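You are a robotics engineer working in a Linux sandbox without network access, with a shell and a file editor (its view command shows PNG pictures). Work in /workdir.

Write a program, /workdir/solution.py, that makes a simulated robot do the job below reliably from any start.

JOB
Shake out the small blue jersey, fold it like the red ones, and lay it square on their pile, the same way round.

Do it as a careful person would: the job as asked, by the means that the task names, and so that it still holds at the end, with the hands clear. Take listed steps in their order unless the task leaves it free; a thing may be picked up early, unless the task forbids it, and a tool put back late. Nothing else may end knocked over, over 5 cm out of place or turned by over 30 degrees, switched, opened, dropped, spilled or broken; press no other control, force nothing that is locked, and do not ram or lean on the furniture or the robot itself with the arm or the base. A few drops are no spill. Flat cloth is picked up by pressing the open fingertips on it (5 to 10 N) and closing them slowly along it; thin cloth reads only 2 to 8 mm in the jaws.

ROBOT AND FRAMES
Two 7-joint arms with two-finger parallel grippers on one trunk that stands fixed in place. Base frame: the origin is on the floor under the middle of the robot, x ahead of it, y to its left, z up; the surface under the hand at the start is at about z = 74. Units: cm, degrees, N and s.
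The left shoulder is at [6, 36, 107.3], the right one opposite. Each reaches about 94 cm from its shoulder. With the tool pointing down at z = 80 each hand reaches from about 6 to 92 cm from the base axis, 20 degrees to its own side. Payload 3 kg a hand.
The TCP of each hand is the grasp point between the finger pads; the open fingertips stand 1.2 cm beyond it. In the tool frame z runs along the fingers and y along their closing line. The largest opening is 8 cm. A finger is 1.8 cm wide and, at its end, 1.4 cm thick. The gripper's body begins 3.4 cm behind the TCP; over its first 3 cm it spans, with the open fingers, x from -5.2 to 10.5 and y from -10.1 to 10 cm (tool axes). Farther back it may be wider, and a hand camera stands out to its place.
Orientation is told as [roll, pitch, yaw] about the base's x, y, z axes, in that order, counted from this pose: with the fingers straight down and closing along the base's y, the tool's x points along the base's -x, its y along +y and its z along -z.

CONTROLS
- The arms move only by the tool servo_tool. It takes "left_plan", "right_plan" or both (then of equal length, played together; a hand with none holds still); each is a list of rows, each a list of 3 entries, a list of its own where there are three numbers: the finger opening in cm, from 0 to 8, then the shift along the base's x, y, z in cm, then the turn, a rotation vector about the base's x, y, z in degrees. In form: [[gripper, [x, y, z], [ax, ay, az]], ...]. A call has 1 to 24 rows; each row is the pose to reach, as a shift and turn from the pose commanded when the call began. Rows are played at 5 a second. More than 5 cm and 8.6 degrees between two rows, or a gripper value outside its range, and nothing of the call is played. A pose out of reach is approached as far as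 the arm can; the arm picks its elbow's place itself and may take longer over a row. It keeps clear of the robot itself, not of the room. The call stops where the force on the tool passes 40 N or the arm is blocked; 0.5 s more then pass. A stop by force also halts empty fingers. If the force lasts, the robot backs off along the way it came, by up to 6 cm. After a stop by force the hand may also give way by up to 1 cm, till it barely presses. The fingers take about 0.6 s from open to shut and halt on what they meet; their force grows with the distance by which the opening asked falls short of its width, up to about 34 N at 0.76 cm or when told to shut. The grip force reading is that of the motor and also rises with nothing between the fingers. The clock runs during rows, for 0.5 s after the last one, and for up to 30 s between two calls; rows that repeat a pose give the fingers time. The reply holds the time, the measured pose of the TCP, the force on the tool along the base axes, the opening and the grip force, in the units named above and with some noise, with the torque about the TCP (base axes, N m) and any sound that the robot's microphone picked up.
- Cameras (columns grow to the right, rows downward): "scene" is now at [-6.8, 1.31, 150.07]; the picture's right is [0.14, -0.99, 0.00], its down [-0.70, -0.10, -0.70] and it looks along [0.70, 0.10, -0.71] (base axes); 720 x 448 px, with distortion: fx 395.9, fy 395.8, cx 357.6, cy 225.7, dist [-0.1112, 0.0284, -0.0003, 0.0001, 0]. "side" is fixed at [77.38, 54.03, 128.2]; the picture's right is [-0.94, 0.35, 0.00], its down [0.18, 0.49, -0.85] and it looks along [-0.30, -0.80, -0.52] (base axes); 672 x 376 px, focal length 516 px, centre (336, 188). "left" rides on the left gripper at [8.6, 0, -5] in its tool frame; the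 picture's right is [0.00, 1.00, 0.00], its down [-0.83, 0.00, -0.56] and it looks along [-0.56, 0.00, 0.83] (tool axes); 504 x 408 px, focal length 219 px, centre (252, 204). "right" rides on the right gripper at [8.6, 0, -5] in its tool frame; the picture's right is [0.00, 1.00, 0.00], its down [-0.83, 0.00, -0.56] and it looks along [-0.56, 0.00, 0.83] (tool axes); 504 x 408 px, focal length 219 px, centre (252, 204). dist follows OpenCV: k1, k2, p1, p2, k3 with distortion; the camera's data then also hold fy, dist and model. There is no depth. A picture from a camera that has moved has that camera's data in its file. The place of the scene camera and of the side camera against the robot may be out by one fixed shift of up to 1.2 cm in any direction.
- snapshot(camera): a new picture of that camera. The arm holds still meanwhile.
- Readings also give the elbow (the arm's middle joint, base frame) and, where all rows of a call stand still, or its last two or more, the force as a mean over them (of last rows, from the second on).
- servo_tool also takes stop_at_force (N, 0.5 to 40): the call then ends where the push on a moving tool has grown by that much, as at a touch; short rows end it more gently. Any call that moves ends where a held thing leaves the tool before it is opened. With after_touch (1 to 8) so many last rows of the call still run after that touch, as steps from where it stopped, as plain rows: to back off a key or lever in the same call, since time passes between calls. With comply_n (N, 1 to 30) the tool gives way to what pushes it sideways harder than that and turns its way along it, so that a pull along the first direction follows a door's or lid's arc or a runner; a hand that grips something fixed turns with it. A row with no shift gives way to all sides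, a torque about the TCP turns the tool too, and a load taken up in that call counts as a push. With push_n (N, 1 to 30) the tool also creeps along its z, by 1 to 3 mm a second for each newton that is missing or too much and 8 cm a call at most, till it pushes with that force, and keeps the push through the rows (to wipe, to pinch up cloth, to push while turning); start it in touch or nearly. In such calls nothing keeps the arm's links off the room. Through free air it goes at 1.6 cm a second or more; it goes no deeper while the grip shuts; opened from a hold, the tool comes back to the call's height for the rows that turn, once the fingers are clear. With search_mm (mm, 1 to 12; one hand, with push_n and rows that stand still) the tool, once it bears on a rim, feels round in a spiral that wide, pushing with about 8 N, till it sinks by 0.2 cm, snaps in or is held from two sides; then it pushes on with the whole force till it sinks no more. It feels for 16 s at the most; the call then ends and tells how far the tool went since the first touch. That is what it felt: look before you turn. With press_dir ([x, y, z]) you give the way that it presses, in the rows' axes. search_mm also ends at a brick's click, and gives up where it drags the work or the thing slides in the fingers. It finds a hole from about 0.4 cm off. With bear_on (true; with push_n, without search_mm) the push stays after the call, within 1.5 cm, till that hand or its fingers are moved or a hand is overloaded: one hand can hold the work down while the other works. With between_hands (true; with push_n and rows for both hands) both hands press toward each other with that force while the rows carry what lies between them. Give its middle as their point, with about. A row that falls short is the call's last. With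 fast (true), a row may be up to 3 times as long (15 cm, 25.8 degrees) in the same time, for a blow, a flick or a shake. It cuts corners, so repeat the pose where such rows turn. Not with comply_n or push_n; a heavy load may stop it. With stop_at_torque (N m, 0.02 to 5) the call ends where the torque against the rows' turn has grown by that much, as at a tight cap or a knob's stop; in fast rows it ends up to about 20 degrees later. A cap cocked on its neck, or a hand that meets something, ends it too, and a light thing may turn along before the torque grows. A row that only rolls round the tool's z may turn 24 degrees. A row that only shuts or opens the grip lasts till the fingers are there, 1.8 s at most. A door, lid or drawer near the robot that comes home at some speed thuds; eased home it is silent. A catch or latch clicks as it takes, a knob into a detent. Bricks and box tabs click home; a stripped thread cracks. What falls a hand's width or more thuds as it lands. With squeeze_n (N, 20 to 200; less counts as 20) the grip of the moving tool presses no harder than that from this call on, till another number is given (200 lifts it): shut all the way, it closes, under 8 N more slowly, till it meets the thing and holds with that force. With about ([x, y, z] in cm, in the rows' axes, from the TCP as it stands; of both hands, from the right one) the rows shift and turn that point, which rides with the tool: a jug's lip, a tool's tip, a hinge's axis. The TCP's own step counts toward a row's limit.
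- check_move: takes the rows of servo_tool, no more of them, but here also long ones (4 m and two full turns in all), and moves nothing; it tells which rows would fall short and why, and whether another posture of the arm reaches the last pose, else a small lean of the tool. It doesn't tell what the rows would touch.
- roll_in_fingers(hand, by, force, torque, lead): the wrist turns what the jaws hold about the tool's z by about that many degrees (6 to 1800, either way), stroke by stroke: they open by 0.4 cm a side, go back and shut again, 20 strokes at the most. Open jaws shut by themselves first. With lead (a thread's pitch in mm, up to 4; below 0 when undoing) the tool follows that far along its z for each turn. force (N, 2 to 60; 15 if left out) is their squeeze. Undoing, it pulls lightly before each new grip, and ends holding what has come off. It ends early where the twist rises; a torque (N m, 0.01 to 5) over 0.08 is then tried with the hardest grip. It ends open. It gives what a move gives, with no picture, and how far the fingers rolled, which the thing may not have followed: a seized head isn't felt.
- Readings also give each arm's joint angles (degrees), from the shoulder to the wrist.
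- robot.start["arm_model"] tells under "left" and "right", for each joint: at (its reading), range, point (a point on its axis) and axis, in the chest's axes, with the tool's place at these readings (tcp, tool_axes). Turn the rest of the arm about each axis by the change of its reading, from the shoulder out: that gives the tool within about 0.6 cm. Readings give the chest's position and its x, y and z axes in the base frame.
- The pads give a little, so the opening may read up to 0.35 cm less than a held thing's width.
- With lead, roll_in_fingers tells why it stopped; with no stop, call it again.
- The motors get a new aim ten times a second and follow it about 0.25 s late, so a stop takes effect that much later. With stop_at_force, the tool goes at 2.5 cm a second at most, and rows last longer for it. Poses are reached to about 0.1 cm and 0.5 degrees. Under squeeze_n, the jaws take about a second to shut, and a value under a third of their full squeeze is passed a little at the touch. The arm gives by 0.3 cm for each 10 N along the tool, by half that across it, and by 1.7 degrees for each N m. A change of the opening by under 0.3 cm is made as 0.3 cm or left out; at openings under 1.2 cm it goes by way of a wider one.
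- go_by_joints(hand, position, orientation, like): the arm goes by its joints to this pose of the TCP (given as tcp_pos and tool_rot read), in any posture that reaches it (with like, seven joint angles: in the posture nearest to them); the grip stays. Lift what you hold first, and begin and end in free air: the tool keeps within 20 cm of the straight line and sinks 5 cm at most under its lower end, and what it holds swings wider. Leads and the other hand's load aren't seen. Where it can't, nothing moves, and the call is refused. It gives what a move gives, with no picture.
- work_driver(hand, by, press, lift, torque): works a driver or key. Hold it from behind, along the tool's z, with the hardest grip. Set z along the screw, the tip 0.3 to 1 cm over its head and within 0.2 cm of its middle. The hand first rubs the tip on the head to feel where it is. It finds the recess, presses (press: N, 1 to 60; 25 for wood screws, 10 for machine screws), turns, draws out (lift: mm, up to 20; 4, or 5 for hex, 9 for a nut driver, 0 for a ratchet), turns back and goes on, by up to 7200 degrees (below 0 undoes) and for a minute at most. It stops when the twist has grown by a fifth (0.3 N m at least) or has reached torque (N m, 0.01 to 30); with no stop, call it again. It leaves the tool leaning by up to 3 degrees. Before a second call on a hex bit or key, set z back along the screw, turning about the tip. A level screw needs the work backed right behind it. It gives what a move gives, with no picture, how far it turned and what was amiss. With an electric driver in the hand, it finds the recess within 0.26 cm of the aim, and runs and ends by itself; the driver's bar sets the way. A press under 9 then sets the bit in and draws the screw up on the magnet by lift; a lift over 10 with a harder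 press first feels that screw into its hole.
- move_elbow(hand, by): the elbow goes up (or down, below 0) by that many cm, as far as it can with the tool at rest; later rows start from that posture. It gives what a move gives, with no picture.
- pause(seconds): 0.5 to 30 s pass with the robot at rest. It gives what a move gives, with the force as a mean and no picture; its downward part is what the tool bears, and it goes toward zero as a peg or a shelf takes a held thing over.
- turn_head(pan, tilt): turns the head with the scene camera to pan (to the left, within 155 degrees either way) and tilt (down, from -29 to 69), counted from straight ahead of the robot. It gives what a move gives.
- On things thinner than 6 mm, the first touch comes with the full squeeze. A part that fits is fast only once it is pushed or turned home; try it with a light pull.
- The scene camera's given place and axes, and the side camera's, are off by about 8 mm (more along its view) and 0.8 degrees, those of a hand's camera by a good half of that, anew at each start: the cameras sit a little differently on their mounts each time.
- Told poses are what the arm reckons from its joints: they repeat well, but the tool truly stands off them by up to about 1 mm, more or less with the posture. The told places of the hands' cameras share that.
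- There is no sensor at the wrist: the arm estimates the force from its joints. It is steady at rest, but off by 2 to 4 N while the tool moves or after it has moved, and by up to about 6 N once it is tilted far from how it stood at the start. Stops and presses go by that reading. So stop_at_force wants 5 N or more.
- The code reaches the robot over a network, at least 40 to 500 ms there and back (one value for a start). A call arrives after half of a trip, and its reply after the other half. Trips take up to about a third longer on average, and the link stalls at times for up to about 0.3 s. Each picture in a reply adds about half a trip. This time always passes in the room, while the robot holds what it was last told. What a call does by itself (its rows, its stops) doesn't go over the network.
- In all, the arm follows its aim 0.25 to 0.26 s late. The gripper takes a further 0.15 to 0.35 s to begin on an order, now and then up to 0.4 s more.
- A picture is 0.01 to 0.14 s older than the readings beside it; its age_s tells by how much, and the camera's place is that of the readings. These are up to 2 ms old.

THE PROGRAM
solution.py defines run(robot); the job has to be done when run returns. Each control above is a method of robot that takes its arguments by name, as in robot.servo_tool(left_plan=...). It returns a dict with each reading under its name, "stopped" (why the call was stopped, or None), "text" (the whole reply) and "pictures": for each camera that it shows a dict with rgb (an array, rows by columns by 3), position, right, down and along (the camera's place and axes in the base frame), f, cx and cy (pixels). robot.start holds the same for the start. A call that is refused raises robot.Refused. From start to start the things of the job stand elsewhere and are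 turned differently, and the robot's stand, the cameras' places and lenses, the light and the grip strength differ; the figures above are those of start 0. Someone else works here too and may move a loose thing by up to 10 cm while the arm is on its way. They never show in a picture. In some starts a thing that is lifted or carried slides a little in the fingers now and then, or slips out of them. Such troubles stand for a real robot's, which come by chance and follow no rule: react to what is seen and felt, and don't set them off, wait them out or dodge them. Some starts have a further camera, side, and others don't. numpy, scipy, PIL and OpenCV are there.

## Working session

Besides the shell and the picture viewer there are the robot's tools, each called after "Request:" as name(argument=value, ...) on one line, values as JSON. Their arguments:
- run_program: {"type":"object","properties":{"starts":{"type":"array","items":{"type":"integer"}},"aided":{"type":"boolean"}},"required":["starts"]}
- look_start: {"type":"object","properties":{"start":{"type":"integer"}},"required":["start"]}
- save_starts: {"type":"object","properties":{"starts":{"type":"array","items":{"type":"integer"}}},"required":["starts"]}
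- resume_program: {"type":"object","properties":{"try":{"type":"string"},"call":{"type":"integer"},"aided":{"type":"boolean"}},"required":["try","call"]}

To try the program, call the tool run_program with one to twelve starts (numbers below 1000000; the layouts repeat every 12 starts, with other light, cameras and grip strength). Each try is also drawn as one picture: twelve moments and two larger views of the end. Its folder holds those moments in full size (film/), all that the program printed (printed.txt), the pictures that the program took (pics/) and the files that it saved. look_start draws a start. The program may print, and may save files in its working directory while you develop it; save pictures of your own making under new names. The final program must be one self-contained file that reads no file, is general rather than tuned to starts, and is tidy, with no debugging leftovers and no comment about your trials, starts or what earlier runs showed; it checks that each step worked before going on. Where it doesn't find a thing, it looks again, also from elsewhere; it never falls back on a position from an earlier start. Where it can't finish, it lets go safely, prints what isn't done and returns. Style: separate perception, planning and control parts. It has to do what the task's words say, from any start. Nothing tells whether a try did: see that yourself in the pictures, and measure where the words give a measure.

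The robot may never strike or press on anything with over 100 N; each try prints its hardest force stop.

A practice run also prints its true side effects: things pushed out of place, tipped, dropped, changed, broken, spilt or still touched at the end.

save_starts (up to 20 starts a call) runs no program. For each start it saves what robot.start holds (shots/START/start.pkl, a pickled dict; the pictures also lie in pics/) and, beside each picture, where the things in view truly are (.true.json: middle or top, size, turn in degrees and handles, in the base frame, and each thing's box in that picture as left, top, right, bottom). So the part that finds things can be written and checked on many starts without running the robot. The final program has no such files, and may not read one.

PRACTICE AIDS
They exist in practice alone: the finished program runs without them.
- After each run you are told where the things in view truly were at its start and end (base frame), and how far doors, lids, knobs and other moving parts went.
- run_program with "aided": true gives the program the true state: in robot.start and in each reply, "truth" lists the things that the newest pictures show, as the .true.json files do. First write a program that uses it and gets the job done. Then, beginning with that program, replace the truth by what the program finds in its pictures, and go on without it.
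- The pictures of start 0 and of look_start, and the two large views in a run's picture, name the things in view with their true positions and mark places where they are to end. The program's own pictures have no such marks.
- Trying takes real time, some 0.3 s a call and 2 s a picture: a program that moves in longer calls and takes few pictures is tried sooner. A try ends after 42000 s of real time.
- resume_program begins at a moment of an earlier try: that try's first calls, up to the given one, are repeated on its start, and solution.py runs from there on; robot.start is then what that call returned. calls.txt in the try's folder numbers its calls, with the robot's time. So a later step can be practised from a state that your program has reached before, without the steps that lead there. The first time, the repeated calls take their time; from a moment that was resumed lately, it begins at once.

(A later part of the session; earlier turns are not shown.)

```bash
cd /workdir; ls; wc -l src/*.py
```

```text
__pycache__
dev
keep
pics
runs
shots
solution.py
src
start0
view
   56 src/10_head.py
  356 src/20_perception.py
  261 src/30_planning.py
  194 src/40_control.py
  416 src/50_job.py
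 1283 total
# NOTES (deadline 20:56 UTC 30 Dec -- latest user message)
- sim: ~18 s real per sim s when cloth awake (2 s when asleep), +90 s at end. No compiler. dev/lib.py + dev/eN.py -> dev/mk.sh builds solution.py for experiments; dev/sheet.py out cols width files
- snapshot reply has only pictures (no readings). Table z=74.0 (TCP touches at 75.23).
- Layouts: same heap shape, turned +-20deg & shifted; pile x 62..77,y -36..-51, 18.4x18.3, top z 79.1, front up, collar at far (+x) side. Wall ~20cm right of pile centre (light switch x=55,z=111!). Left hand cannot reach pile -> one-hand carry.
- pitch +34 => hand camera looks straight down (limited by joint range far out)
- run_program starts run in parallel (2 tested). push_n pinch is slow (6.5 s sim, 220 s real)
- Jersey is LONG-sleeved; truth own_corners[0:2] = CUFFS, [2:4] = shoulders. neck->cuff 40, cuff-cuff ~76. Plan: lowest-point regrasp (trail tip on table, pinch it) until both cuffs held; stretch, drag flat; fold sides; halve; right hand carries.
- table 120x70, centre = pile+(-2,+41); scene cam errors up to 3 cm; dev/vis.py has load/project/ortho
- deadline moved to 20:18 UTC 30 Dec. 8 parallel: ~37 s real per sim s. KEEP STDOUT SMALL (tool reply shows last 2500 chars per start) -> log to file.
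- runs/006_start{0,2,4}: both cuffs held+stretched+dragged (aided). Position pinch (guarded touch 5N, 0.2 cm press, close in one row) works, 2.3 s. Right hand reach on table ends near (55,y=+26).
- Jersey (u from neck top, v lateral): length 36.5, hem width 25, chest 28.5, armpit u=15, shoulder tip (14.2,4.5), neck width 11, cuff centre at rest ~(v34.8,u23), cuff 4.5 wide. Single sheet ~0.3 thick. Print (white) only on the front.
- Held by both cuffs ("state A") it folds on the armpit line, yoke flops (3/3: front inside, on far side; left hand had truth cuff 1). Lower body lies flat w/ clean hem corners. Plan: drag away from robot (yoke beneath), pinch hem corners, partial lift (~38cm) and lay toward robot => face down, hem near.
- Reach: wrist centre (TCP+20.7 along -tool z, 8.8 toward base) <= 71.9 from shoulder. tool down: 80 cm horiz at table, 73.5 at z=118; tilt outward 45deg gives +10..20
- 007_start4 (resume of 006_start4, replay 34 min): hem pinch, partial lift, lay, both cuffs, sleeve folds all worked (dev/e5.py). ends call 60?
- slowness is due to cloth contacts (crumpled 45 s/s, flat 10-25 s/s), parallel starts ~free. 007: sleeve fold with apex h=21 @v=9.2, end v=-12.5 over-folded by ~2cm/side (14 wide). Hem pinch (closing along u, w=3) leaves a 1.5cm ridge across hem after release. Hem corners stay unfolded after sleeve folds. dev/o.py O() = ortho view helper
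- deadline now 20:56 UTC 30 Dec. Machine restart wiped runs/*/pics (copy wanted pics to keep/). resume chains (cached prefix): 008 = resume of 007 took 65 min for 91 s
## Plan after 008 (one-hand carry by fold edge collapses packet, sleeves fall out; one 55 N stop, cause unknown, maybe hands too close)
P3-slide: H-far (hem far, collar near, face down; truth cuff 1 in RIGHT hand). e=table near edge. state A laid toward robot, fold line x_f=max(e+5,37); hem corners partial lift, lay toward far; cuffs->sleeve folds (closed loop w/ scene cam, end v~-8, apex<=19); hem corners in; collar fold (small pinch near collar tips; top pinch leaves hook folded back!); push pile to near strip in line; 2 hands slide packet fold-edge-first up onto pile; push pile back (<1cm). Disclose pile move in final answer.
```

```bash
cd /workdir; cat src/10_head.py src/20_perception.py
```

```text
"""Shake out the blue jersey, fold it and lay it square on the pile of red ones.

The hands take the jersey by its cuffs, shake it, lay it on its front and draw it smooth.  They fold
in the sides and the sleeves, and carry the collar over onto the hem.  Only one hand reaches the pile
where it stands, so the pile is slid up to the folded jersey, takes it on, and is slid back.

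Units are cm, degrees and N, in the robot's base frame.  Places on the jersey are told as
(u, v): u runs from the collar to the hem, v to the left of its middle line.
"""
from contextlib import suppress
from dataclasses import dataclass, replace

import cv2
import numpy as np
from scipy import ndimage
from scipy.spatial.transform import Rotation

TABLE_Z = 74.0
HANDS = ("left", "right")
SIDE = {"left": 1, "right": -1}
OTHER = {"left": "right", "right": "left"}


class Setback(Exception):
    """A step did not work out."""


class FaceUp(Setback):
    """The jersey lies flat, but on its back."""


class Impasse(Exception):
    """Something is amiss that a new attempt would not mend."""


def require(condition, trouble):
    if not condition:
        raise Setback(trouble)


def unit(vector):
    return np.asarray(vector, float) / max(np.linalg.norm(vector), 1e-9)


def heading(vector):
    return float(np.degrees(np.arctan2(vector[1], vector[0])))


def direction(angle):
    return np.array([np.cos(np.radians(angle)), np.sin(np.radians(angle))])


def wrap(angle, period=360.0, around=0.0):
    """The angle, shifted by whole periods to lie nearest to `around`."""
    return (angle - around + period / 2) % period - period / 2 + around


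# ============================================================================ perception

def project(picture, points):
    """Pixel places of points in the base frame, and whether they lie before the camera."""
    offset = np.asarray(points, float) - picture["position"]
    depth = offset @ np.asarray(picture["along"])
    x = offset @ np.asarray(picture["right"]) / np.maximum(depth, 1e-3)
    y = offset @ np.asarray(picture["down"]) / np.maximum(depth, 1e-3)
    k1, k2, p1, p2, k3 = picture.get("dist", np.zeros(5))
    r2 = np.minimum(x * x + y * y, 2.5)
    radial = 1 + r2 * (k1 + r2 * (k2 + r2 * k3))
    column = x * radial + 2 * p1 * x * y + p2 * (r2 + 2 * x * x)
    row = y * radial + p1 * (r2 + 2 * y * y) + 2 * p2 * x * y
    return (picture["cx"] + picture["f"] * column,
            picture["cy"] + picture.get("fy", picture["f"]) * row, depth > 1)


def is_blue(rgb):
    r, g, b = np.moveaxis(rgb, -1, 0)
    total = r + g + b + 20
    return ((b - r) / total > 0.04) & ((b - g) / total > 0.025)


def is_red(rgb):
    r, g, b = np.moveaxis(rgb, -1, 0)
    return (r > 25) & (g < 0.58 * r) & (g - b < 0.3 * (r - b))


def is_pale(rgb):
    r, g, b = np.moveaxis(rgb, -1, 0)
    return (b > 0.58 * r) & (r > 0.9 * b) & (r > 85)


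def is_wood(rgb):
    r, g, b = np.moveaxis(rgb, -1, 0)
    return (r > 35) & (b < 0.6 * r) & (g > 0.58 * r) & (g - b > 0.3 * (r - b))


class TopView:
    """A picture redrawn as seen from straight above, on the level plane at height z."""

    CELL = 0.2
    WOOD = np.array([140.0, 103.0, 62.0])      # colours are balanced so that the table has this one

    def __init__(self, picture, z, centre, reach=(40, 50)):
        self.picture = picture
        xs = centre[0] + np.arange(-reach[0], reach[0], self.CELL)
        ys = centre[1] + np.arange(-reach[1], reach[1], self.CELL)
        self.xy = np.stack(np.meshgrid(xs, ys, indexing="ij"), axis=-1)
        column, row, ahead = project(picture, np.dstack([self.xy, np.full(self.xy.shape[:2], z)]))
        height, width = picture["rgb"].shape[:2]
        self.seen = ahead & (column >= 0) & (column < width - 1) & (row >= 0) & (row < height - 1)
        self.rgb = cv2.remap(np.asarray(picture["rgb"], np.float32), column.astype(np.float32),
                             row.astype(np.float32), cv2.INTER_LINEAR)
        self.rgb = cv2.GaussianBlur(self.rgb, (0, 0), 0.8) * self.seen[..., None]
        wood = is_wood(self.rgb)
        if self.area(wood) > 100:
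            self.rgb *= self.WOOD / np.median(self.rgb[wood], axis=0)

    def disk(self, radius):
        size = 2 * int(round(radius / self.CELL)) + 1
        return cv2.getStructuringElement(cv2.MORPH_ELLIPSE, (size, size))

    def opened(self, mask, radius):
        return cv2.morphologyEx(mask.astype(np.uint8), cv2.MORPH_OPEN, self.disk(radius)) > 0

    def closed(self, mask, radius):
        return cv2.morphologyEx(mask.astype(np.uint8), cv2.MORPH_CLOSE, self.disk(radius)) > 0

    def area(self, mask):
        return mask.sum() * self.CELL ** 2

    def patches(self, mask, least_area):
        """The connected parts of a mask, largest first."""
        labels, _ = ndimage.label(mask)
        areas = np.bincount(labels.ravel())[1:] * self.CELL ** 2
        return [labels == i + 1 for i in np.argsort(-areas) if areas[i] >= least_area]

    def garment(self, colour, least_area=30.0):
        """The largest patch of that colour on the table, with its pale print; or None."""
        plain = self.opened(colour(self.rgb), 0.2)
        wood = is_wood(self.rgb)
        pale = cv2.dilate(is_pale(self.rgb).astype(np.uint8), self.disk(0.6)) > 0
        whole = plain | (self.closed(plain, 2.5) & pale)
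        for patch in self.patches(self.opened(whole, 0.4), least_area):
            rim = (cv2.dilate(patch.astype(np.uint8), self.disk(3.0)) > 0) & ~patch & self.seen
            if wood[rim].mean() > 0.35 or is_red(self.rgb)[rim].mean() > 0.1:
                return ndimage.binary_fill_holes(patch)
        return None


@dataclass
class Box:
    """An outline as a rectangle that lies within 45 degrees of the base's axes."""

    centre: np.ndarray
    size: np.ndarray
    yaw: float

    @classmethod
    def around(cls, points):
        angle = wrap(cv2.minAreaRect(points.astype(np.float32))[2], 90.0)
        axes = np.array([direction(angle), direction(angle + 90)])
        low, high = np.percentile(points @ axes.T, [0.5, 99.5], axis=0)
        return cls((low + high) / 2 @ axes, (high - low) * 1.01 + TopView.CELL, angle)

    @property
    def axes(self):
        return np.array([direction(self.yaw), direction(self.yaw + 90)])

    def at(self, along, across):
        """The point that lies so far from the middle along the box's axes."""
        return self.centre + np.array([along, across]) @ self.axes

    def local(self, points):
        return (points - self.centre) @ self.axes.T

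    def overhang(self, points):
        """How far the points reach beyond each of the four sides; below 0 where they fall short."""
        low, high = np.percentile(self.local(points), [0.2, 99.8], axis=0)
        return np.append(-low, high) - np.tile(self.size / 2, 2)

    def jut(self, points):
        """How far anything sticks out beyond the main line of the side that it is on."""
        local, juts = self.local(points), []
        for axis in (0, 1):
            lanes = np.round(local[:, 1 - axis])
            for side in (1, -1):
                rim = [np.max(side * local[lanes == lane, axis]) for lane in np.unique(lanes)]
                juts.append(np.max(rim) - np.median(rim))
        return max(juts)


def outline(view, mask):
    """The rim of a mask as points 0.25 cm apart, counter-clockwise."""
    contours = cv2.findContours(mask.astype(np.uint8), cv2.RETR_EXTERNAL, cv2.CHAIN_APPROX_NONE)[0]
    cells = max(contours, key=len)[:, 0]
    rim = ndimage.gaussian_filter1d(view.xy[cells[:, 1], cells[:, 0]], 1.5, axis=0, mode="wrap")
    if np.sum(rim[:, 0] * np.roll(rim[:, 1], -1) - rim[:, 1] * np.roll(rim[:, 0], -1)) < 0:
        rim = rim[::-1]
    run = np.append(0, np.cumsum(np.linalg.norm(np.diff(rim, axis=0), axis=1)))
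    even = np.arange(0, run[-1], 0.25)
    return np.stack([np.interp(even, run, rim[:, 0]), np.interp(even, run, rim[:, 1])], axis=-1)


@dataclass
class End:
    """A free end of cloth: its tip and the direction from there into the cloth."""

    tip: np.ndarray
    inward: np.ndarray

    def at(self, depth):
        return self.tip + depth * self.inward


def find_lobes(view, mask):
    """Ends that peep out from under a heap, the plainest first.

    Such an end shows as a small bulge beside a notch in the rim, away from the heap's corners.
    """
    rim = outline(view, mask)
    fine, middle, coarse = (ndimage.gaussian_filter1d(rim, width / 0.25, axis=0, mode="wrap")
                            for width in (0.5, 1.5, 3.0))
    ahead = np.roll(coarse, -1, axis=0) - np.roll(coarse, 1, axis=0)
    inward = np.stack([-ahead[:, 1], ahead[:, 0]], axis=-1) / np.linalg.norm(ahead, axis=1)[:, None]
    bulge = np.sum((middle - fine) * inward, axis=1)
    bend = np.sum((coarse - middle) * inward, axis=1)
    notch = np.maximum(0.01, ndimage.maximum_filter1d(-bulge, 33, mode="wrap"))
    score = bulge * notch / np.maximum(0.5, bend) ** 2
    peaks = np.flatnonzero(score == ndimage.maximum_filter1d(score, 25, mode="wrap"))
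    lobes = []
    for peak in peaks[np.argsort(-score[peaks])]:
        near = np.arange(peak - 5, peak + 6) % len(rim)
        crest = near[np.argmax(bend[near])]
        lobes.append(End(middle[crest], inward[crest]))
    return lobes


def find_end(points, how_far_out):
    """The end of a strip of cloth, at the points that lie farthest out."""
    close = np.linalg.norm(points - points[np.argmax(how_far_out)], axis=1) < 7
    tip = points[close & (how_far_out > how_far_out.max() - 1.5)].mean(axis=0)
    for _ in range(3):
        near = points[np.linalg.norm(points - tip, axis=1) < 8]
        inward = unit(near.mean(axis=0) - tip)
        depth = (near - tip) @ inward
        rim = np.percentile(depth, 2)
        last = depth < rim + 2.5
        tip = near[last].mean(axis=0) + (rim - depth[last].mean()) * inward
    return End(tip, inward)


def find_slender_end(view, mask, side=0):
    """The end of the longest narrow strip that lies off the rest of the cloth, or None.

    With `side`, only strips on the left (1) or on the right (-1) count.
    """
    bulk = view.opened(mask, 4.5)
    if not bulk.any():
        return None
    points = view.xy[mask]
    away = ndimage.distance_transform_edt(~bulk)[mask] * view.CELL
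    away[side * (points[:, 1] - points[:, 1].mean()) < 0] = 0
    return find_end(points, away) if away.max() > 7 else None


def find_table_edge(view, y):
    """The x of the table's near edge, about that y."""
    strip = np.abs(view.xy[0, :, 1] - y) < 12
    bare = is_wood(view.rgb)[:, strip].mean(axis=1) > 0.25
    require(bare.any(), "the table is not to be seen")
    runs, _ = ndimage.label(bare)
    return view.xy[runs == np.argmax(np.bincount(runs)[1:]) + 1, 0, 0].min()


def find_height(pictures, xy):
    """The z at which two pictures from different places agree about what lies around xy."""
    def likeness(z):
        greens = [TopView(picture, z, xy, (6, 6)).rgb[..., 1].ravel() for picture in pictures]
        return np.nan_to_num(np.corrcoef(greens)[0, 1])

    return max(np.arange(TABLE_Z - 2, TABLE_Z + 12, 0.1), key=likeness)


def find_print(view, mask):
    """The points of the pale print that shows on a garment; only its front has one."""
    return view.xy[view.opened(is_pale(view.rgb) & mask, 0.3)]


def shows_front(view, mask):
    return len(find_print(view, mask)) * view.CELL ** 2 > 30


def find_collar_side(view, mask):
    """The way from a folded garment's middle to its collar, where the print leaves most room."""
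    return unit(view.xy[mask].mean(axis=0) - find_print(view, mask).mean(axis=0))


def find_hem_corners(points):
    """The two corners at the far end, by the hand on their side."""
    points = points[points[:, 0] > np.percentile(points[:, 0], 99) - 8]
    corners = {}
    for hand in HANDS:
        out = points @ unit((1, SIDE[hand]))
        corners[hand] = points[out > out.max() - 0.3].mean(axis=0)
    return corners


@dataclass
class Body:
    """The frame of a jersey that lies flat: the middle of its collar, and the way to its hem."""

    collar: np.ndarray
    down: np.ndarray
    length: float

    @classmethod
    def find(cls, points):
        """The frame of a jersey whose hem lies away from the robot."""
        corners = find_hem_corners(points)
        hem = cls((corners["left"] + corners["right"]) / 2,
                  direction(heading(corners["left"] - corners["right"]) - 90), 0.0)
        middles = [hem.at(u, hem.middle(points, u, u + 1)) for u in np.arange(-14.0, -1.0)]
        waist = np.mean(middles, axis=0)
        rough = cls(waist, unit(hem.down + unit(middles[-1] - middles[0])), 0.0)
        collar = np.mean(list(rough.collar_tips(points).values()), axis=0)
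        return cls(collar, unit(waist - collar), 0.0).remeasured(points)

    @property
    def left(self):
        return np.array([-self.down[1], self.down[0]])

    def at(self, u, v):
        return self.collar + u * self.down + v * self.left

    def local(self, points):
        return (points - self.collar) @ self.down, (points - self.collar) @ self.left

    def collar_tips(self, points):
        """The two points of the neckline, by the hand on their side."""
        u, v = self.local(points)
        tips = {}
        for hand in HANDS:
            lane = np.abs(v - 5 * SIDE[hand]) < 3
            require(lane.any(), "the collar is not to be seen")
            tips[hand] = points[lane & (u < u[lane].min() + 0.5)].mean(axis=0)
        return tips

    def remeasured(self, points):
        """The frame that runs the same way, with the collar and the hem where the points have them."""
        body = replace(self, collar=np.mean(list(self.collar_tips(points).values()), axis=0))
        u, v = body.local(points)
        return replace(body, length=np.percentile(u[np.abs(v) < 7], 99.6))

    def midway(self, points):
        """The frame that runs midway between the edges of a jersey whose sides are folded in."""
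        upper, lower = (self.at(u, self.middle(points, u - 5, u + 5)) for u in (9, self.length - 7))
        down = unit(lower - upper)
        return Body(upper - ((upper - self.collar) @ down) * down, down, self.length)

    def edge(self, points, side, first, last):
        """How far the cloth's edge on that side lies from the middle line, between two u."""
        u, v = self.local(points)
        return float(np.median([np.max(side * v[np.abs(u - at) < 0.5], initial=0)
                                for at in np.arange(first, last)]))

    def middle(self, points, first, last):
        """The v halfway between the cloth's two edges, between two u."""
        return (self.edge(points, 1, first, last) - self.edge(points, -1, first, last)) / 2

    def find_cuff(self, points, side):
        """The end of the sleeve that lies off the body on that side."""
        points = points[side * self.local(points)[1] > 0]
        u, v = self.local(points)
        sleeve = (side * v > 16.5) | ((side * v > 8) & (u < 0))
        require(sleeve.sum() * TopView.CELL ** 2 > 8, "a sleeve is hidden")
        return find_end(points, np.where(sleeve, np.hypot(u - 9, v - side * 12), 0))


def find_fold_flaw(view, mask, pile, leeway=1.0):
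    """What is amiss with a folded jersey, compared with those on the pile; or None."""
    points = view.xy[mask]
    packet = Box.around(points)
    longer, wider = packet.size - pile.size
    if not (-2.0 * leeway < longer < 2.5 and -1.5 * leeway < wider < 2.5):
        return "the jersey is not folded to the size of the red ones"
    unfilled = 1 - view.area(mask) / packet.size.prod()
    if unfilled > 0.13 * leeway or abs(packet.yaw - pile.yaw) > 10 * leeway:
        return "the jersey is not folded square"
    if packet.jut(points) > 1.4 * leeway:
        return "a part of the jersey sticks out"
    if not shows_front(view, mask):
        return "the jersey's front is not on top"
    motif = Box.around(find_print(view, mask))
    along, across = packet.local(motif.centre)
    if abs(across) > 1.6 * leeway or abs(motif.yaw - packet.yaw) > 11 * leeway:
        return "the jersey's collar is not in the middle"
    if along < -2.2 - 1.1 * leeway:
        return "the jersey's collar does not lie on its hem"
    if motif.size[1] < 0.8 * pile.size[1]:
        return "the jersey's front is not smooth"
    return None


def find_stack_flaw(view, mask, pile, pile_z):
    """What is amiss with the way that the folded jersey lies on the pile; or None."""
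    if np.abs(pile.overhang(view.xy[mask])).max() > 2.2:
        return "the jersey does not lie square on the pile"
    below = TopView(view.picture, pile_z, pile.centre, (20, 20))
    reds = below.patches(below.opened(is_red(below.rgb), 0.4), 8.0)
    if any(pile.overhang(below.xy[red]).max() > 2.2 for red in reds):
        return "the red jerseys have slid apart"
    return None
```

```bash
cd /workdir; cat src/30_planning.py src/40_control.py
```

```text
# ============================================================================ planning

FINGER = 1.2                                   # the fingertips stand so far beyond the TCP
ON_CLOTH = TABLE_Z + FINGER + 0.3              # TCP height with the fingertips on flat cloth
MIDDLE_YAW = {"left": -50.0, "right": 50.0}    # each wrist turns about 150 degrees either way
UPRIGHT = (0.0, 0.0)
CUFF_SPAN = 33.0                               # each cuff from the middle, with the sleeves taut
RUN_UP = 11.0                                  # room between the pile and the folded jersey


def to(xy=None, z=None, yaw=None, lean=None, grip=None):
    """A waypoint; what is left out stays as it was.  `lean` tips the fingers toward (x, y)."""
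    x, y = (None, None) if xy is None else xy
    lean_x, lean_y = (None, None) if lean is None else lean
    return np.array([x, y, z, yaw, lean_x, lean_y, grip], float)


def tool_rotation(yaw, lean):
    """The tool's turn from the pose with the fingers straight down."""
    return (Rotation.from_rotvec([lean[1], -lean[0], 0], degrees=True)
            * Rotation.from_euler("z", yaw, degrees=True))


def wrist_yaw(hand, yaw):
    """That yaw within the wrist's range, else the one that closes along the same line."""
    yaw = wrap(yaw, around=MIDDLE_YAW[hand])
    return yaw if abs(yaw - MIDDLE_YAW[hand]) < 150 else wrap(yaw, 180.0, MIDDLE_YAW[hand])


@dataclass
class Spot:
    """Where and how a hand pinches."""

    xy: np.ndarray
    yaw: float
    opening: float
    inward: np.ndarray                         # the way from the cloth's edge into the cloth
    lean: tuple = UPRIGHT
    drift: float = 0.0                         # how far the hand goes inward as the fingers close

    def deeper(self):
        return replace(self, xy=self.xy + 0.7 * self.inward, opening=self.opening + 0.7)

    def closing(self):
        """The waypoints that shut the fingers."""
        if not self.drift:
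            return [to(grip=0.0)]
        return [to(self.xy + share * self.drift * self.inward, grip=(1 - share) * self.opening)
                for share in (0.35, 0.7, 1.0, 1.0)]


def across_end(hand, end, depth):
    """A pinch that gathers an end of cloth from both its sides."""
    return Spot(end.at(depth), wrist_yaw(hand, heading(end.inward)), 3.5, end.inward)


def first_holds(sleeve, lobes, left_first):
    """The hands and pinches with which a jersey may be taken up, the best first."""
    holds = [(hand, across_end(hand, lobe, 1.3)) for lobe in lobes for hand in ("right", "left")]
    if sleeve is None:
        return holds
    return [(hand, across_end(hand, sleeve, 2.5)) for hand in HANDS[::1 if left_first else -1]] + holds


def beside(hand, ahead, lean=10.0):
    """The yaw and lean of a hand that closes along `ahead`, its wrist clear of the other's."""
    yaw = heading(ahead) - 90 * SIDE[hand]
    return yaw, lean * direction(yaw)


def park(hand, middle, others=()):
    """The waypoint where a hand waits, farther out if the other one comes near it at those y."""
    side = SIDE[hand]
    nearest, farthest = (36.0, 60.0) if hand == "left" else (30.0, 36.0)
    out = max([nearest] + [side * (y - middle) + 27.0 for y in others])
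    return to((52.0, middle + side * min(out, farthest)), TABLE_Z + 32, -90.0 * side, UPRIGHT)


def abreast(middle, half_span, points):
    """The same path of (x, z) for both hands, left and right of a middle line."""
    return {hand: [to((x, middle + SIDE[hand] * half_span), z, lean=UPRIGHT) for x, z in points]
            for hand in HANDS}


def plan_trail(hand, z, y, height):
    """Lifts the jersey and draws it aside to y, so that its lowest end trails on the table."""
    return [to(z=max(z, TABLE_Z + 22)),
            to((52, y - 40 * SIDE[hand]), TABLE_Z + height + 10, -90 * SIDE[hand], UPRIGHT),
            to((52, y), TABLE_Z + height, lean=UPRIGHT)]


def plan_shake(middle, near):
    """Paths that stretch the jersey between its cuffs, shake it and draw it onto the table."""
    high, low = TABLE_Z + 46, TABLE_Z + 34
    stretch = {hand: [to((58, middle + SIDE[hand] * CUFF_SPAN), high, -90 * SIDE[hand], UPRIGHT)]
               for hand in HANDS}
    shake = [(58, low), (58, low), (58, high), (58, high)] * 3
    down = [(near + 34, low), (near + 32, low - 4), (near + 6, TABLE_Z + 6), (near, TABLE_Z + 3.5)]
    return stretch, abreast(middle, CUFF_SPAN, shake), abreast(middle, CUFF_SPAN, down)


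def hem_spots(corners):
    """Pinches that close along the diagonals of the hem's corners."""
    left = unit(corners["left"] - corners["right"])
    down = direction(heading(left) - 90)
    return {hand: Spot(corners[hand] - 1.8 * down - 1.6 * SIDE[hand] * left,
                       heading(down) - 45 * SIDE[hand], 3.0, -unit(down + SIDE[hand] * left))
            for hand in HANDS}


def plan_lay(held, middle, x):
    """Lifts the hem till the jersey hangs over x, and lays it out from the collar on."""
    half_span = np.linalg.norm(held["left"] - held["right"]) / 2
    course = [(x, TABLE_Z + 22), (x, TABLE_Z + 38), (x + 1, TABLE_Z + 34), (x + 31, TABLE_Z + 5),
              (x + 36, ON_CLOTH + 1.8)]
    start = ((held["left"][0] + held["right"][0]) / 2, TABLE_Z + 4)
    paths = abreast(middle, half_span, [start] + course)
    for hand in HANDS:
        paths[hand][1][3] = -45 * SIDE[hand]
    return paths


def plan_tuck(hand, body, points, half_width):
    """The pinch, the carry and the way out that fold in a side near the hem; None if it is in."""
    side, u = SIDE[hand], body.length - 6.7
    edge = body.edge(points, side, u - 1, u + 2)
    start, end = edge - 1.5, 2 * half_width + 2.2 - edge
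    if edge < half_width + 3.0:
        return None

    def at(v, height):
        return to(body.at(u, side * v), ON_CLOTH + height)

    return (Spot(body.at(u, side * start), heading(body.down) - side * 180, 3.0, -side * body.left),
            [at(start - 2, 3.0), at(end + 1, 2.5), at(end, 0.9)],
            [to(grip=2.5), at(end - 1.5, 1.5), to(z=ON_CLOTH + 8)])


class SleevePlan:
    """The paths of a hand that folds in the sleeve on its side, and the body's edge with it.

    Drawn straight across the back, the sleeve pulls the armpit in; drawn aslant, the shoulder.
    """

    SHOULDER = np.array([4.5, 3.5])            # (u, v) of the shoulder's tip once it is folded in
    REACH = (9.5, 15.0)                        # the cuff's way past the middle line, least and most
    LENGTH = (25.5, 29.0)                      # the cuff's distance from the shoulder, likewise

    def __init__(self, hand, body):
        self.side, self.body = SIDE[hand], body

    def at(self, u, v, height, yaw=None):
        yaw = None if yaw is None else heading(self.body.down) + self.side * yaw
        return to(self.body.at(u, self.side * v), ON_CLOTH + height, yaw, UPRIGHT)

    def out(self):
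        """Draws the sleeve taut, high enough to clear the pile."""
        return [to(z=ON_CLOTH + 4), self.at(7, 30, 6, -85), self.at(19, 33.6, 7.5, -115)]

    def back(self):
        return [self.at(8, 30, 5.5, -85), self.at(-1, 26.5, 2.5, -60)]

    def spread(self):
        return [to(z=ON_CLOTH + 4), self.at(7, 28.5, 6.5, -85), self.at(20.5, 28.5, 7, -125)]

    def over(self):
        return [self.at(20.5, 22, 14, -145), self.at(20.5, 10, 17, -165), self.at(20, -8, 6.0, -205)]

    def across(self, reach):
        return [self.at(20, -reach, 4)]

    def aslant(self, length):
        return [self.at(*(self.SHOULDER + length * direction(-34.0)), 4)]

    def along(self, length):
        """Swings the cuff round the shoulder, till it lies on the back just short of the hem."""
        length = min(length, 27.0)
        way = direction(-np.degrees(np.arcsin(7.8 / length)))
        return [self.at(*(self.SHOULDER + length * way), 1.6, -200)]


def collar_spots(body, tips):
    """Pinches just behind the two points of the neckline."""
    middle = np.mean([body.local(tip)[1] for tip in tips.values()])
    spots = {}
    for hand in HANDS:
        yaw, lean = beside(hand, body.down, 13.0)
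        xy = body.at(body.local(tips[hand])[0] + 2.2, middle + 4.8 * SIDE[hand])
        spots[hand] = Spot(xy, yaw, 3.2, body.down, lean)
    return spots


def plan_half_fold(body, spot, held, tip):
    """The arc that takes the collar's tip from where it is held onto the hem, and the way out."""
    start, v = body.local(held)
    end = body.length - (start - body.local(tip)[0]) - 2.2
    radius = (end - start) / 2
    arc = [to(body.at(start + radius * (1 - np.cos(angle)), v),
              ON_CLOTH + 2.4 * angle / np.pi + 0.85 * radius * np.sin(angle), lean=spot.lean)
           for angle in np.radians(np.arange(30, 181, 30))]
    return arc, [to(grip=2.8), to(body.at(end + 4.0, v), ON_CLOTH + 2.8), to(z=ON_CLOTH + 9)]


def fold_spots(packet):
    """Pinches round a folded jersey's fold, the outer finger standing lower than the inner one."""
    ahead, spots = packet.axes[0], {}
    for hand in HANDS:
        yaw, lean = beside(hand, ahead)
        xy = packet.at(0.6 - packet.size[0] / 2, 6.3 * SIDE[hand])
        spots[hand] = Spot(xy, yaw, 4.5, ahead, lean + 12 * ahead, drift=1.5)
    return spots


def plan_draw(hand, held, packet, pile, pile_top):
    """Draws a folded jersey onto the pile, fold first, so high that only its open end rubs."""
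    along, across = packet.local(held)
    end = pile.at(along + 0.4, across)
    way, top = unit(end - held), pile_top + FINGER
    yaw, lean = beside(hand, pile.axes[0])
    return [to(held + way, ON_CLOTH + 4), to(held + RUN_UP * way, top + 10, lean=lean),
            to(end - 3.2 * way, top + 10, yaw), to(end, top + 3.5)]


def rescue_spot(points, pile):
    """Where the left hand can pick up a jersey that lies on the pile or beside it."""
    away = np.linalg.norm(points - pile.centre, axis=1)
    if away.max() > 24:
        return across_end("left", find_end(points, away), 2.5)
    return Spot(points[away < away.min() + 6].mean(axis=0), -90.0, 5.0, pile.axes[0])


def plan_push(hand, pile, way, shift, laden, twist, room, reaches):
    """Paths (through the air, down beside the pile, along, away) that push the pile by `shift`.

    Both open fingers bear on the side that faces away from `way`, and steer it through an S-bend
    where the shift is partly sideways.  With a garment on the pile the hand leans back, so that
    only its fingertips meet the lowest jersey.  Except on the pile's far side, the hand's camera
    is kept over the pile.  The hand is turned by `twist`, and comes down `room` from the pile.
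    """
    z = TABLE_Z + (1.9 if laden else 2.8)
    yaw = wrist_yaw(hand, heading(way) + twist + (0 if way[0] < -0.7 else 180))
    behind = np.abs(pile.axes @ way) @ pile.size / 2 + (1.1 if laden else 0.7)
    room += 4.7 * abs(direction(twist)[1])
    ahead = shift @ way
    aside = shift - ahead * way

    def at(share, gap=0.0, rise=0.0):
        course = unit(ahead * way + aside * np.pi / 2 * np.sin(np.pi * share))
        centre = pile.centre + share * ahead * way + aside * (1 - np.cos(np.pi * share)) / 2
        xy = centre - (behind + gap) * course
        tip = 25.0 if laden else 0.0
        while tip > 15 and not reaches(hand, [*xy, z + rise], tip * course):
            tip -= 1
        return to(xy, z + rise, yaw + wrap(heading(course) - heading(way)), tip * course, 8.0)

    return ([at(0, -6.0, 17), at(0, -3.0, 13)],
            [at(0, room, 9), at(0, room)],
            [at(share) for share in np.linspace(0, 1, int(ahead / 1.6) + 2)],
            [at(1, 2.5, 0.5), at(1, 2.5, 13)])


# ============================================================================ control

class Arms:
    """Moves both hands through waypoints (x, y, z, yaw, lean x, lean y, opening)."""

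    CAMERA = np.array([-8.6, 0.0, 5.0])        # hand camera from the TCP, at yaw 0
    NEAREST = 46.0                             # nearer to its shoulder, a looking arm folds up
    WRIST_BACK, WRIST_ASIDE, ARM_LENGTH = 20.7, 8.8, 70.6
    ELBOW_UP = {"left": [-10, -14, 6, 135, 2, 58, -96], "right": [10, -14, -6, 135, -2, 58, -82]}

    def __init__(self, robot):
        self.robot = robot
        self.reading = robot.start
        self.pan = np.inf
        self.grip = {hand: min(8.0, robot.start[hand + "_gripper_width"]) for hand in HANDS}
        self.shoulder = {hand: np.add(robot.start["chest position"],
                                      robot.start["arm_model"][hand]["point"][0]) for hand in HANDS}

    def place(self, hand):
        return np.array(self.reading[hand + "_tcp_pos"], float)

    def places(self):
        """Where each hand is over the table."""
        return {hand: self.place(hand)[:2] for hand in HANDS}

    def raised(self, hand, rise):
        """The waypoint so far above where the hand is."""
        return to(z=self.place(hand)[2] + rise)

    def rotation(self, hand):
        return Rotation.from_euler("xyz", self.reading[hand + "_tool_rot"], degrees=True)

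    def pose(self, hand):
        fingers = self.rotation(hand).apply([0, 0, -1])
        lean = unit(fingers[:2]) * np.degrees(np.arccos(np.clip(-fingers[2], -1, 1)))
        ahead = (tool_rotation(0, lean).inv() * self.rotation(hand)).apply([1, 0, 0])
        yaw = wrap(heading(ahead), around=MIDDLE_YAW[hand])
        return np.array([*self.place(hand), yaw, *lean, self.grip[hand]])

    def reaches(self, hand, place, lean=(0.0, 0.0)):
        fingers = tool_rotation(0, lean).apply([0, 0, -1])
        arm = np.asarray(place) - self.WRIST_BACK * fingers - self.shoulder[hand]
        along = arm @ fingers
        aside = np.linalg.norm(arm - along * fingers) - self.WRIST_ASIDE
        return np.hypot(along, aside) <= self.ARM_LENGTH

    def lean_to_reach(self, hand, place, lean=(0.0, 0.0), way=None):
        """`lean`, with as little more along `way` (else outward) as the arm needs to get there."""
        way = unit((place - self.shoulder[hand])[:2]) if way is None else way
        most = min(45.0, 23.0 + 4.0 * max(0.0, place[2] - TABLE_Z - 2.0))
        for more in np.arange(0.0, most):
            if self.reaches(hand, place, np.add(lean, more * way)):
                return np.add(lean, more * way)
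        raise Setback(f"the {hand} hand cannot reach {np.round(place)}")

    def move(self, paths, step=4.5, turn=8.0, hold=0, **options):
        """Takes each hand of `paths` through its waypoints, the hands in step."""
        now = {hand: self.pose(hand) for hand in paths}
        rows = []
        for index in range(max(map(len, paths.values()))):
            goal, count = {}, 1
            for hand, path in paths.items():
                wish = path[min(index, len(path) - 1)]
                goal[hand] = np.where(np.isnan(wish), now[hand], wish)
                goal[hand][4:6] = self.lean_to_reach(hand, goal[hand][:3], goal[hand][4:6])
                change = goal[hand] - now[hand]
                count = max(count, int(np.ceil(np.linalg.norm(change[:3]) / step)),
                            int(np.ceil(np.linalg.norm(change[3:6]) / turn)))
            for share in np.arange(1, count + 1) / count:
                rows.append({hand: np.append((now[hand] + share * (goal[hand] - now[hand]))[:6],
                                             goal[hand][6]) for hand in paths})
            now = goal
        return self.play(rows + rows[-1:] * hold, **options)

    def travel(self, paths):
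        """A brisk move through free air."""
        self.move(paths, step=9.0, turn=20.0, hold=1, fast=True)

    def untwist(self, hand):
        """Brings a parked arm's elbow back up, out of the head's view and away from the walls."""
        if abs(self.reading[hand + "_joint angles"][2]) > 25:
            with suppress(self.robot.Refused):
                self.reading = self.robot.go_by_joints(
                    hand=hand, position=self.place(hand).tolist(),
                    orientation=list(self.reading[hand + "_tool_rot"]), like=self.ELBOW_UP[hand])

    def play(self, rows, **options):
        """Plays rows of poses; tells whether a touch that was asked for ended them."""
        for first in range(0, len(rows), 24):
            chunk = rows[first:first + 24]
            plans = {hand + "_plan": [self.row(hand, row[hand]) for row in chunk] for hand in chunk[0]}
            self.reading = self.robot.servo_tool(**plans, **options)
            for hand, pose in chunk[-1].items():
                self.grip[hand] = pose[6]
            if self.reading["stopped"]:
                if "stop_at_force" in options:
                    return True
                raise Setback(self.reading["stopped"])
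            for hand, pose in chunk[-1].items():
                if np.linalg.norm(pose[:3] - self.place(hand)) > 2.0:
                    raise Setback(f"the {hand} hand fell short of {np.round(pose[:3])}")
        return False

    def row(self, hand, pose):
        turn = tool_rotation(pose[3], pose[4:6]) * self.rotation(hand).inv()
        return [float(pose[6]), (pose[:3] - self.place(hand)).tolist(),
                turn.as_rotvec(degrees=True).tolist()]

    def touch_down(self, hand, lowest):
        """Lowers the hand till it touches, to `lowest` at most; gives the z at which it presses."""
        touched = self.move({hand: [to(z=lowest)]}, step=0.5, stop_at_force=5)
        z = self.place(hand)[2]
        return min(z, max(z - 0.2, lowest)) if touched else z

    def level_lean(self, hand, spot):
        """The lean that reaches a spot on the table with both fingertips equally low."""
        way = direction(spot.yaw)
        way = way * np.sign(way @ (spot.xy - self.shoulder[hand][:2]))
        return self.lean_to_reach(hand, np.array([*spot.xy, TABLE_Z + FINGER]), spot.lean, way)

    def can_pinch(self, hand, spot):
        with suppress(Setback):
            self.level_lean(hand, spot)
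            return True
        return False

    def pinch(self, spots, top=TABLE_Z + 1.0):
        """Presses the open fingertips on the cloth at each hand's spot and closes them along it."""
        self.travel({hand: [to(spot.xy, top + 9, spot.yaw, self.level_lean(hand, spot), spot.opening)]
                     for hand, spot in spots.items()})
        for gap in (0.1, 0.0, -0.5):           # between the fingertips and the bare table
            self.move({hand: [to(spot.xy, top + FINGER + 0.5, lean=self.level_lean(hand, spot))]
                       for hand, spot in spots.items()})
            pressing = {hand: self.touch_down(hand, TABLE_Z + FINGER + gap) for hand in spots}
            with suppress(Setback):            # what counts is whether the jaws hold cloth
                self.move({hand: [to(z=pressing[hand])] + spots[hand].closing() for hand in spots})
            spots = {hand: spot.deeper() for hand, spot in spots.items() if not self.has_pinched(hand)}
            if not spots:
                return
            self.move({hand: [self.raised(hand, 0.5), to(grip=spot.opening), to(z=top + FINGER + 2)]
                       for hand, spot in spots.items()})
        raise Setback("the fingers close on nothing")

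    def has_pinched(self, hand):
        return self.holds(hand, 0.15) and self.reading[hand + "_gripper_force"] > 1.2

    def holds(self, hand, least=0.1):
        return self.grip[hand] == 0 and self.reading[hand + "_gripper_width"] > least

    def carry(self, paths, **options):
        """A move with cloth in the hands, which must still be there afterwards."""
        self.move(paths, **options)
        for hand in paths:
            if self.grip[hand] == 0 and not self.holds(hand):
                raise Setback(f"the {hand} hand holds no cloth")

    def release(self, hands, opening=3.0, rise=7.0):
        self.move({hand: [to(grip=opening), self.raised(hand, rise)] for hand in hands})

    def set_down(self, z):
        """Lowers both hands until what they hold bears on something at about z, and lets go."""
        self.move({hand: [to(z=z + FINGER)] for hand in HANDS}, step=0.35, stop_at_force=5)
        self.move({hand: [self.raised(hand, 0.7), to(grip=4.0), self.raised(hand, 8)]
                   for hand in HANDS})

    def let_go(self):
        """Lowers whatever the hands hold, opens them, and takes them up and apart."""
        lowest = TABLE_Z + 14
        high = [hand for hand in HANDS if self.holds(hand) and self.place(hand)[2] > lowest]
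        if high:
            self.move({hand: [to(z=lowest)] for hand in high}, step=0.5, stop_at_force=10)
        apart = np.clip(15 - (self.place("left") - self.place("right"))[1] / 2, 0, 8)
        heights = {hand: max(self.place(hand)[2], lowest + 8) for hand in HANDS}
        self.move({hand: [to(grip=4.0), to(xy + (0, SIDE[hand] * apart), heights[hand])]
                   for hand, xy in self.places().items()})

    def snapshot(self, camera):
        return self.robot.snapshot(camera=camera)["pictures"][camera]

    def glance(self, pan):
        """A picture from the head's camera, turned so far to the left."""
        if abs(self.pan - pan) > 1:
            self.reading, self.pan = self.robot.turn_head(pan=pan, tilt=45), pan
        return self.snapshot("scene")

    def over(self, hand, xy, z):
        """The waypoint that brings the hand's camera to that place, looking about straight down."""
        yaw, lean = -180.0 * SIDE[hand], (20.0, 0.0)
        place = np.array([*xy, z]) - tool_rotation(yaw, lean).apply(self.CAMERA)
        x, y, _ = self.shoulder[hand]
        place[0] = max(place[0], x + np.sqrt(max(0.0, self.NEAREST ** 2 - (place[1] - y) ** 2)))
        return to(place[:2], place[2], yaw, lean, grip=8.0)
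```

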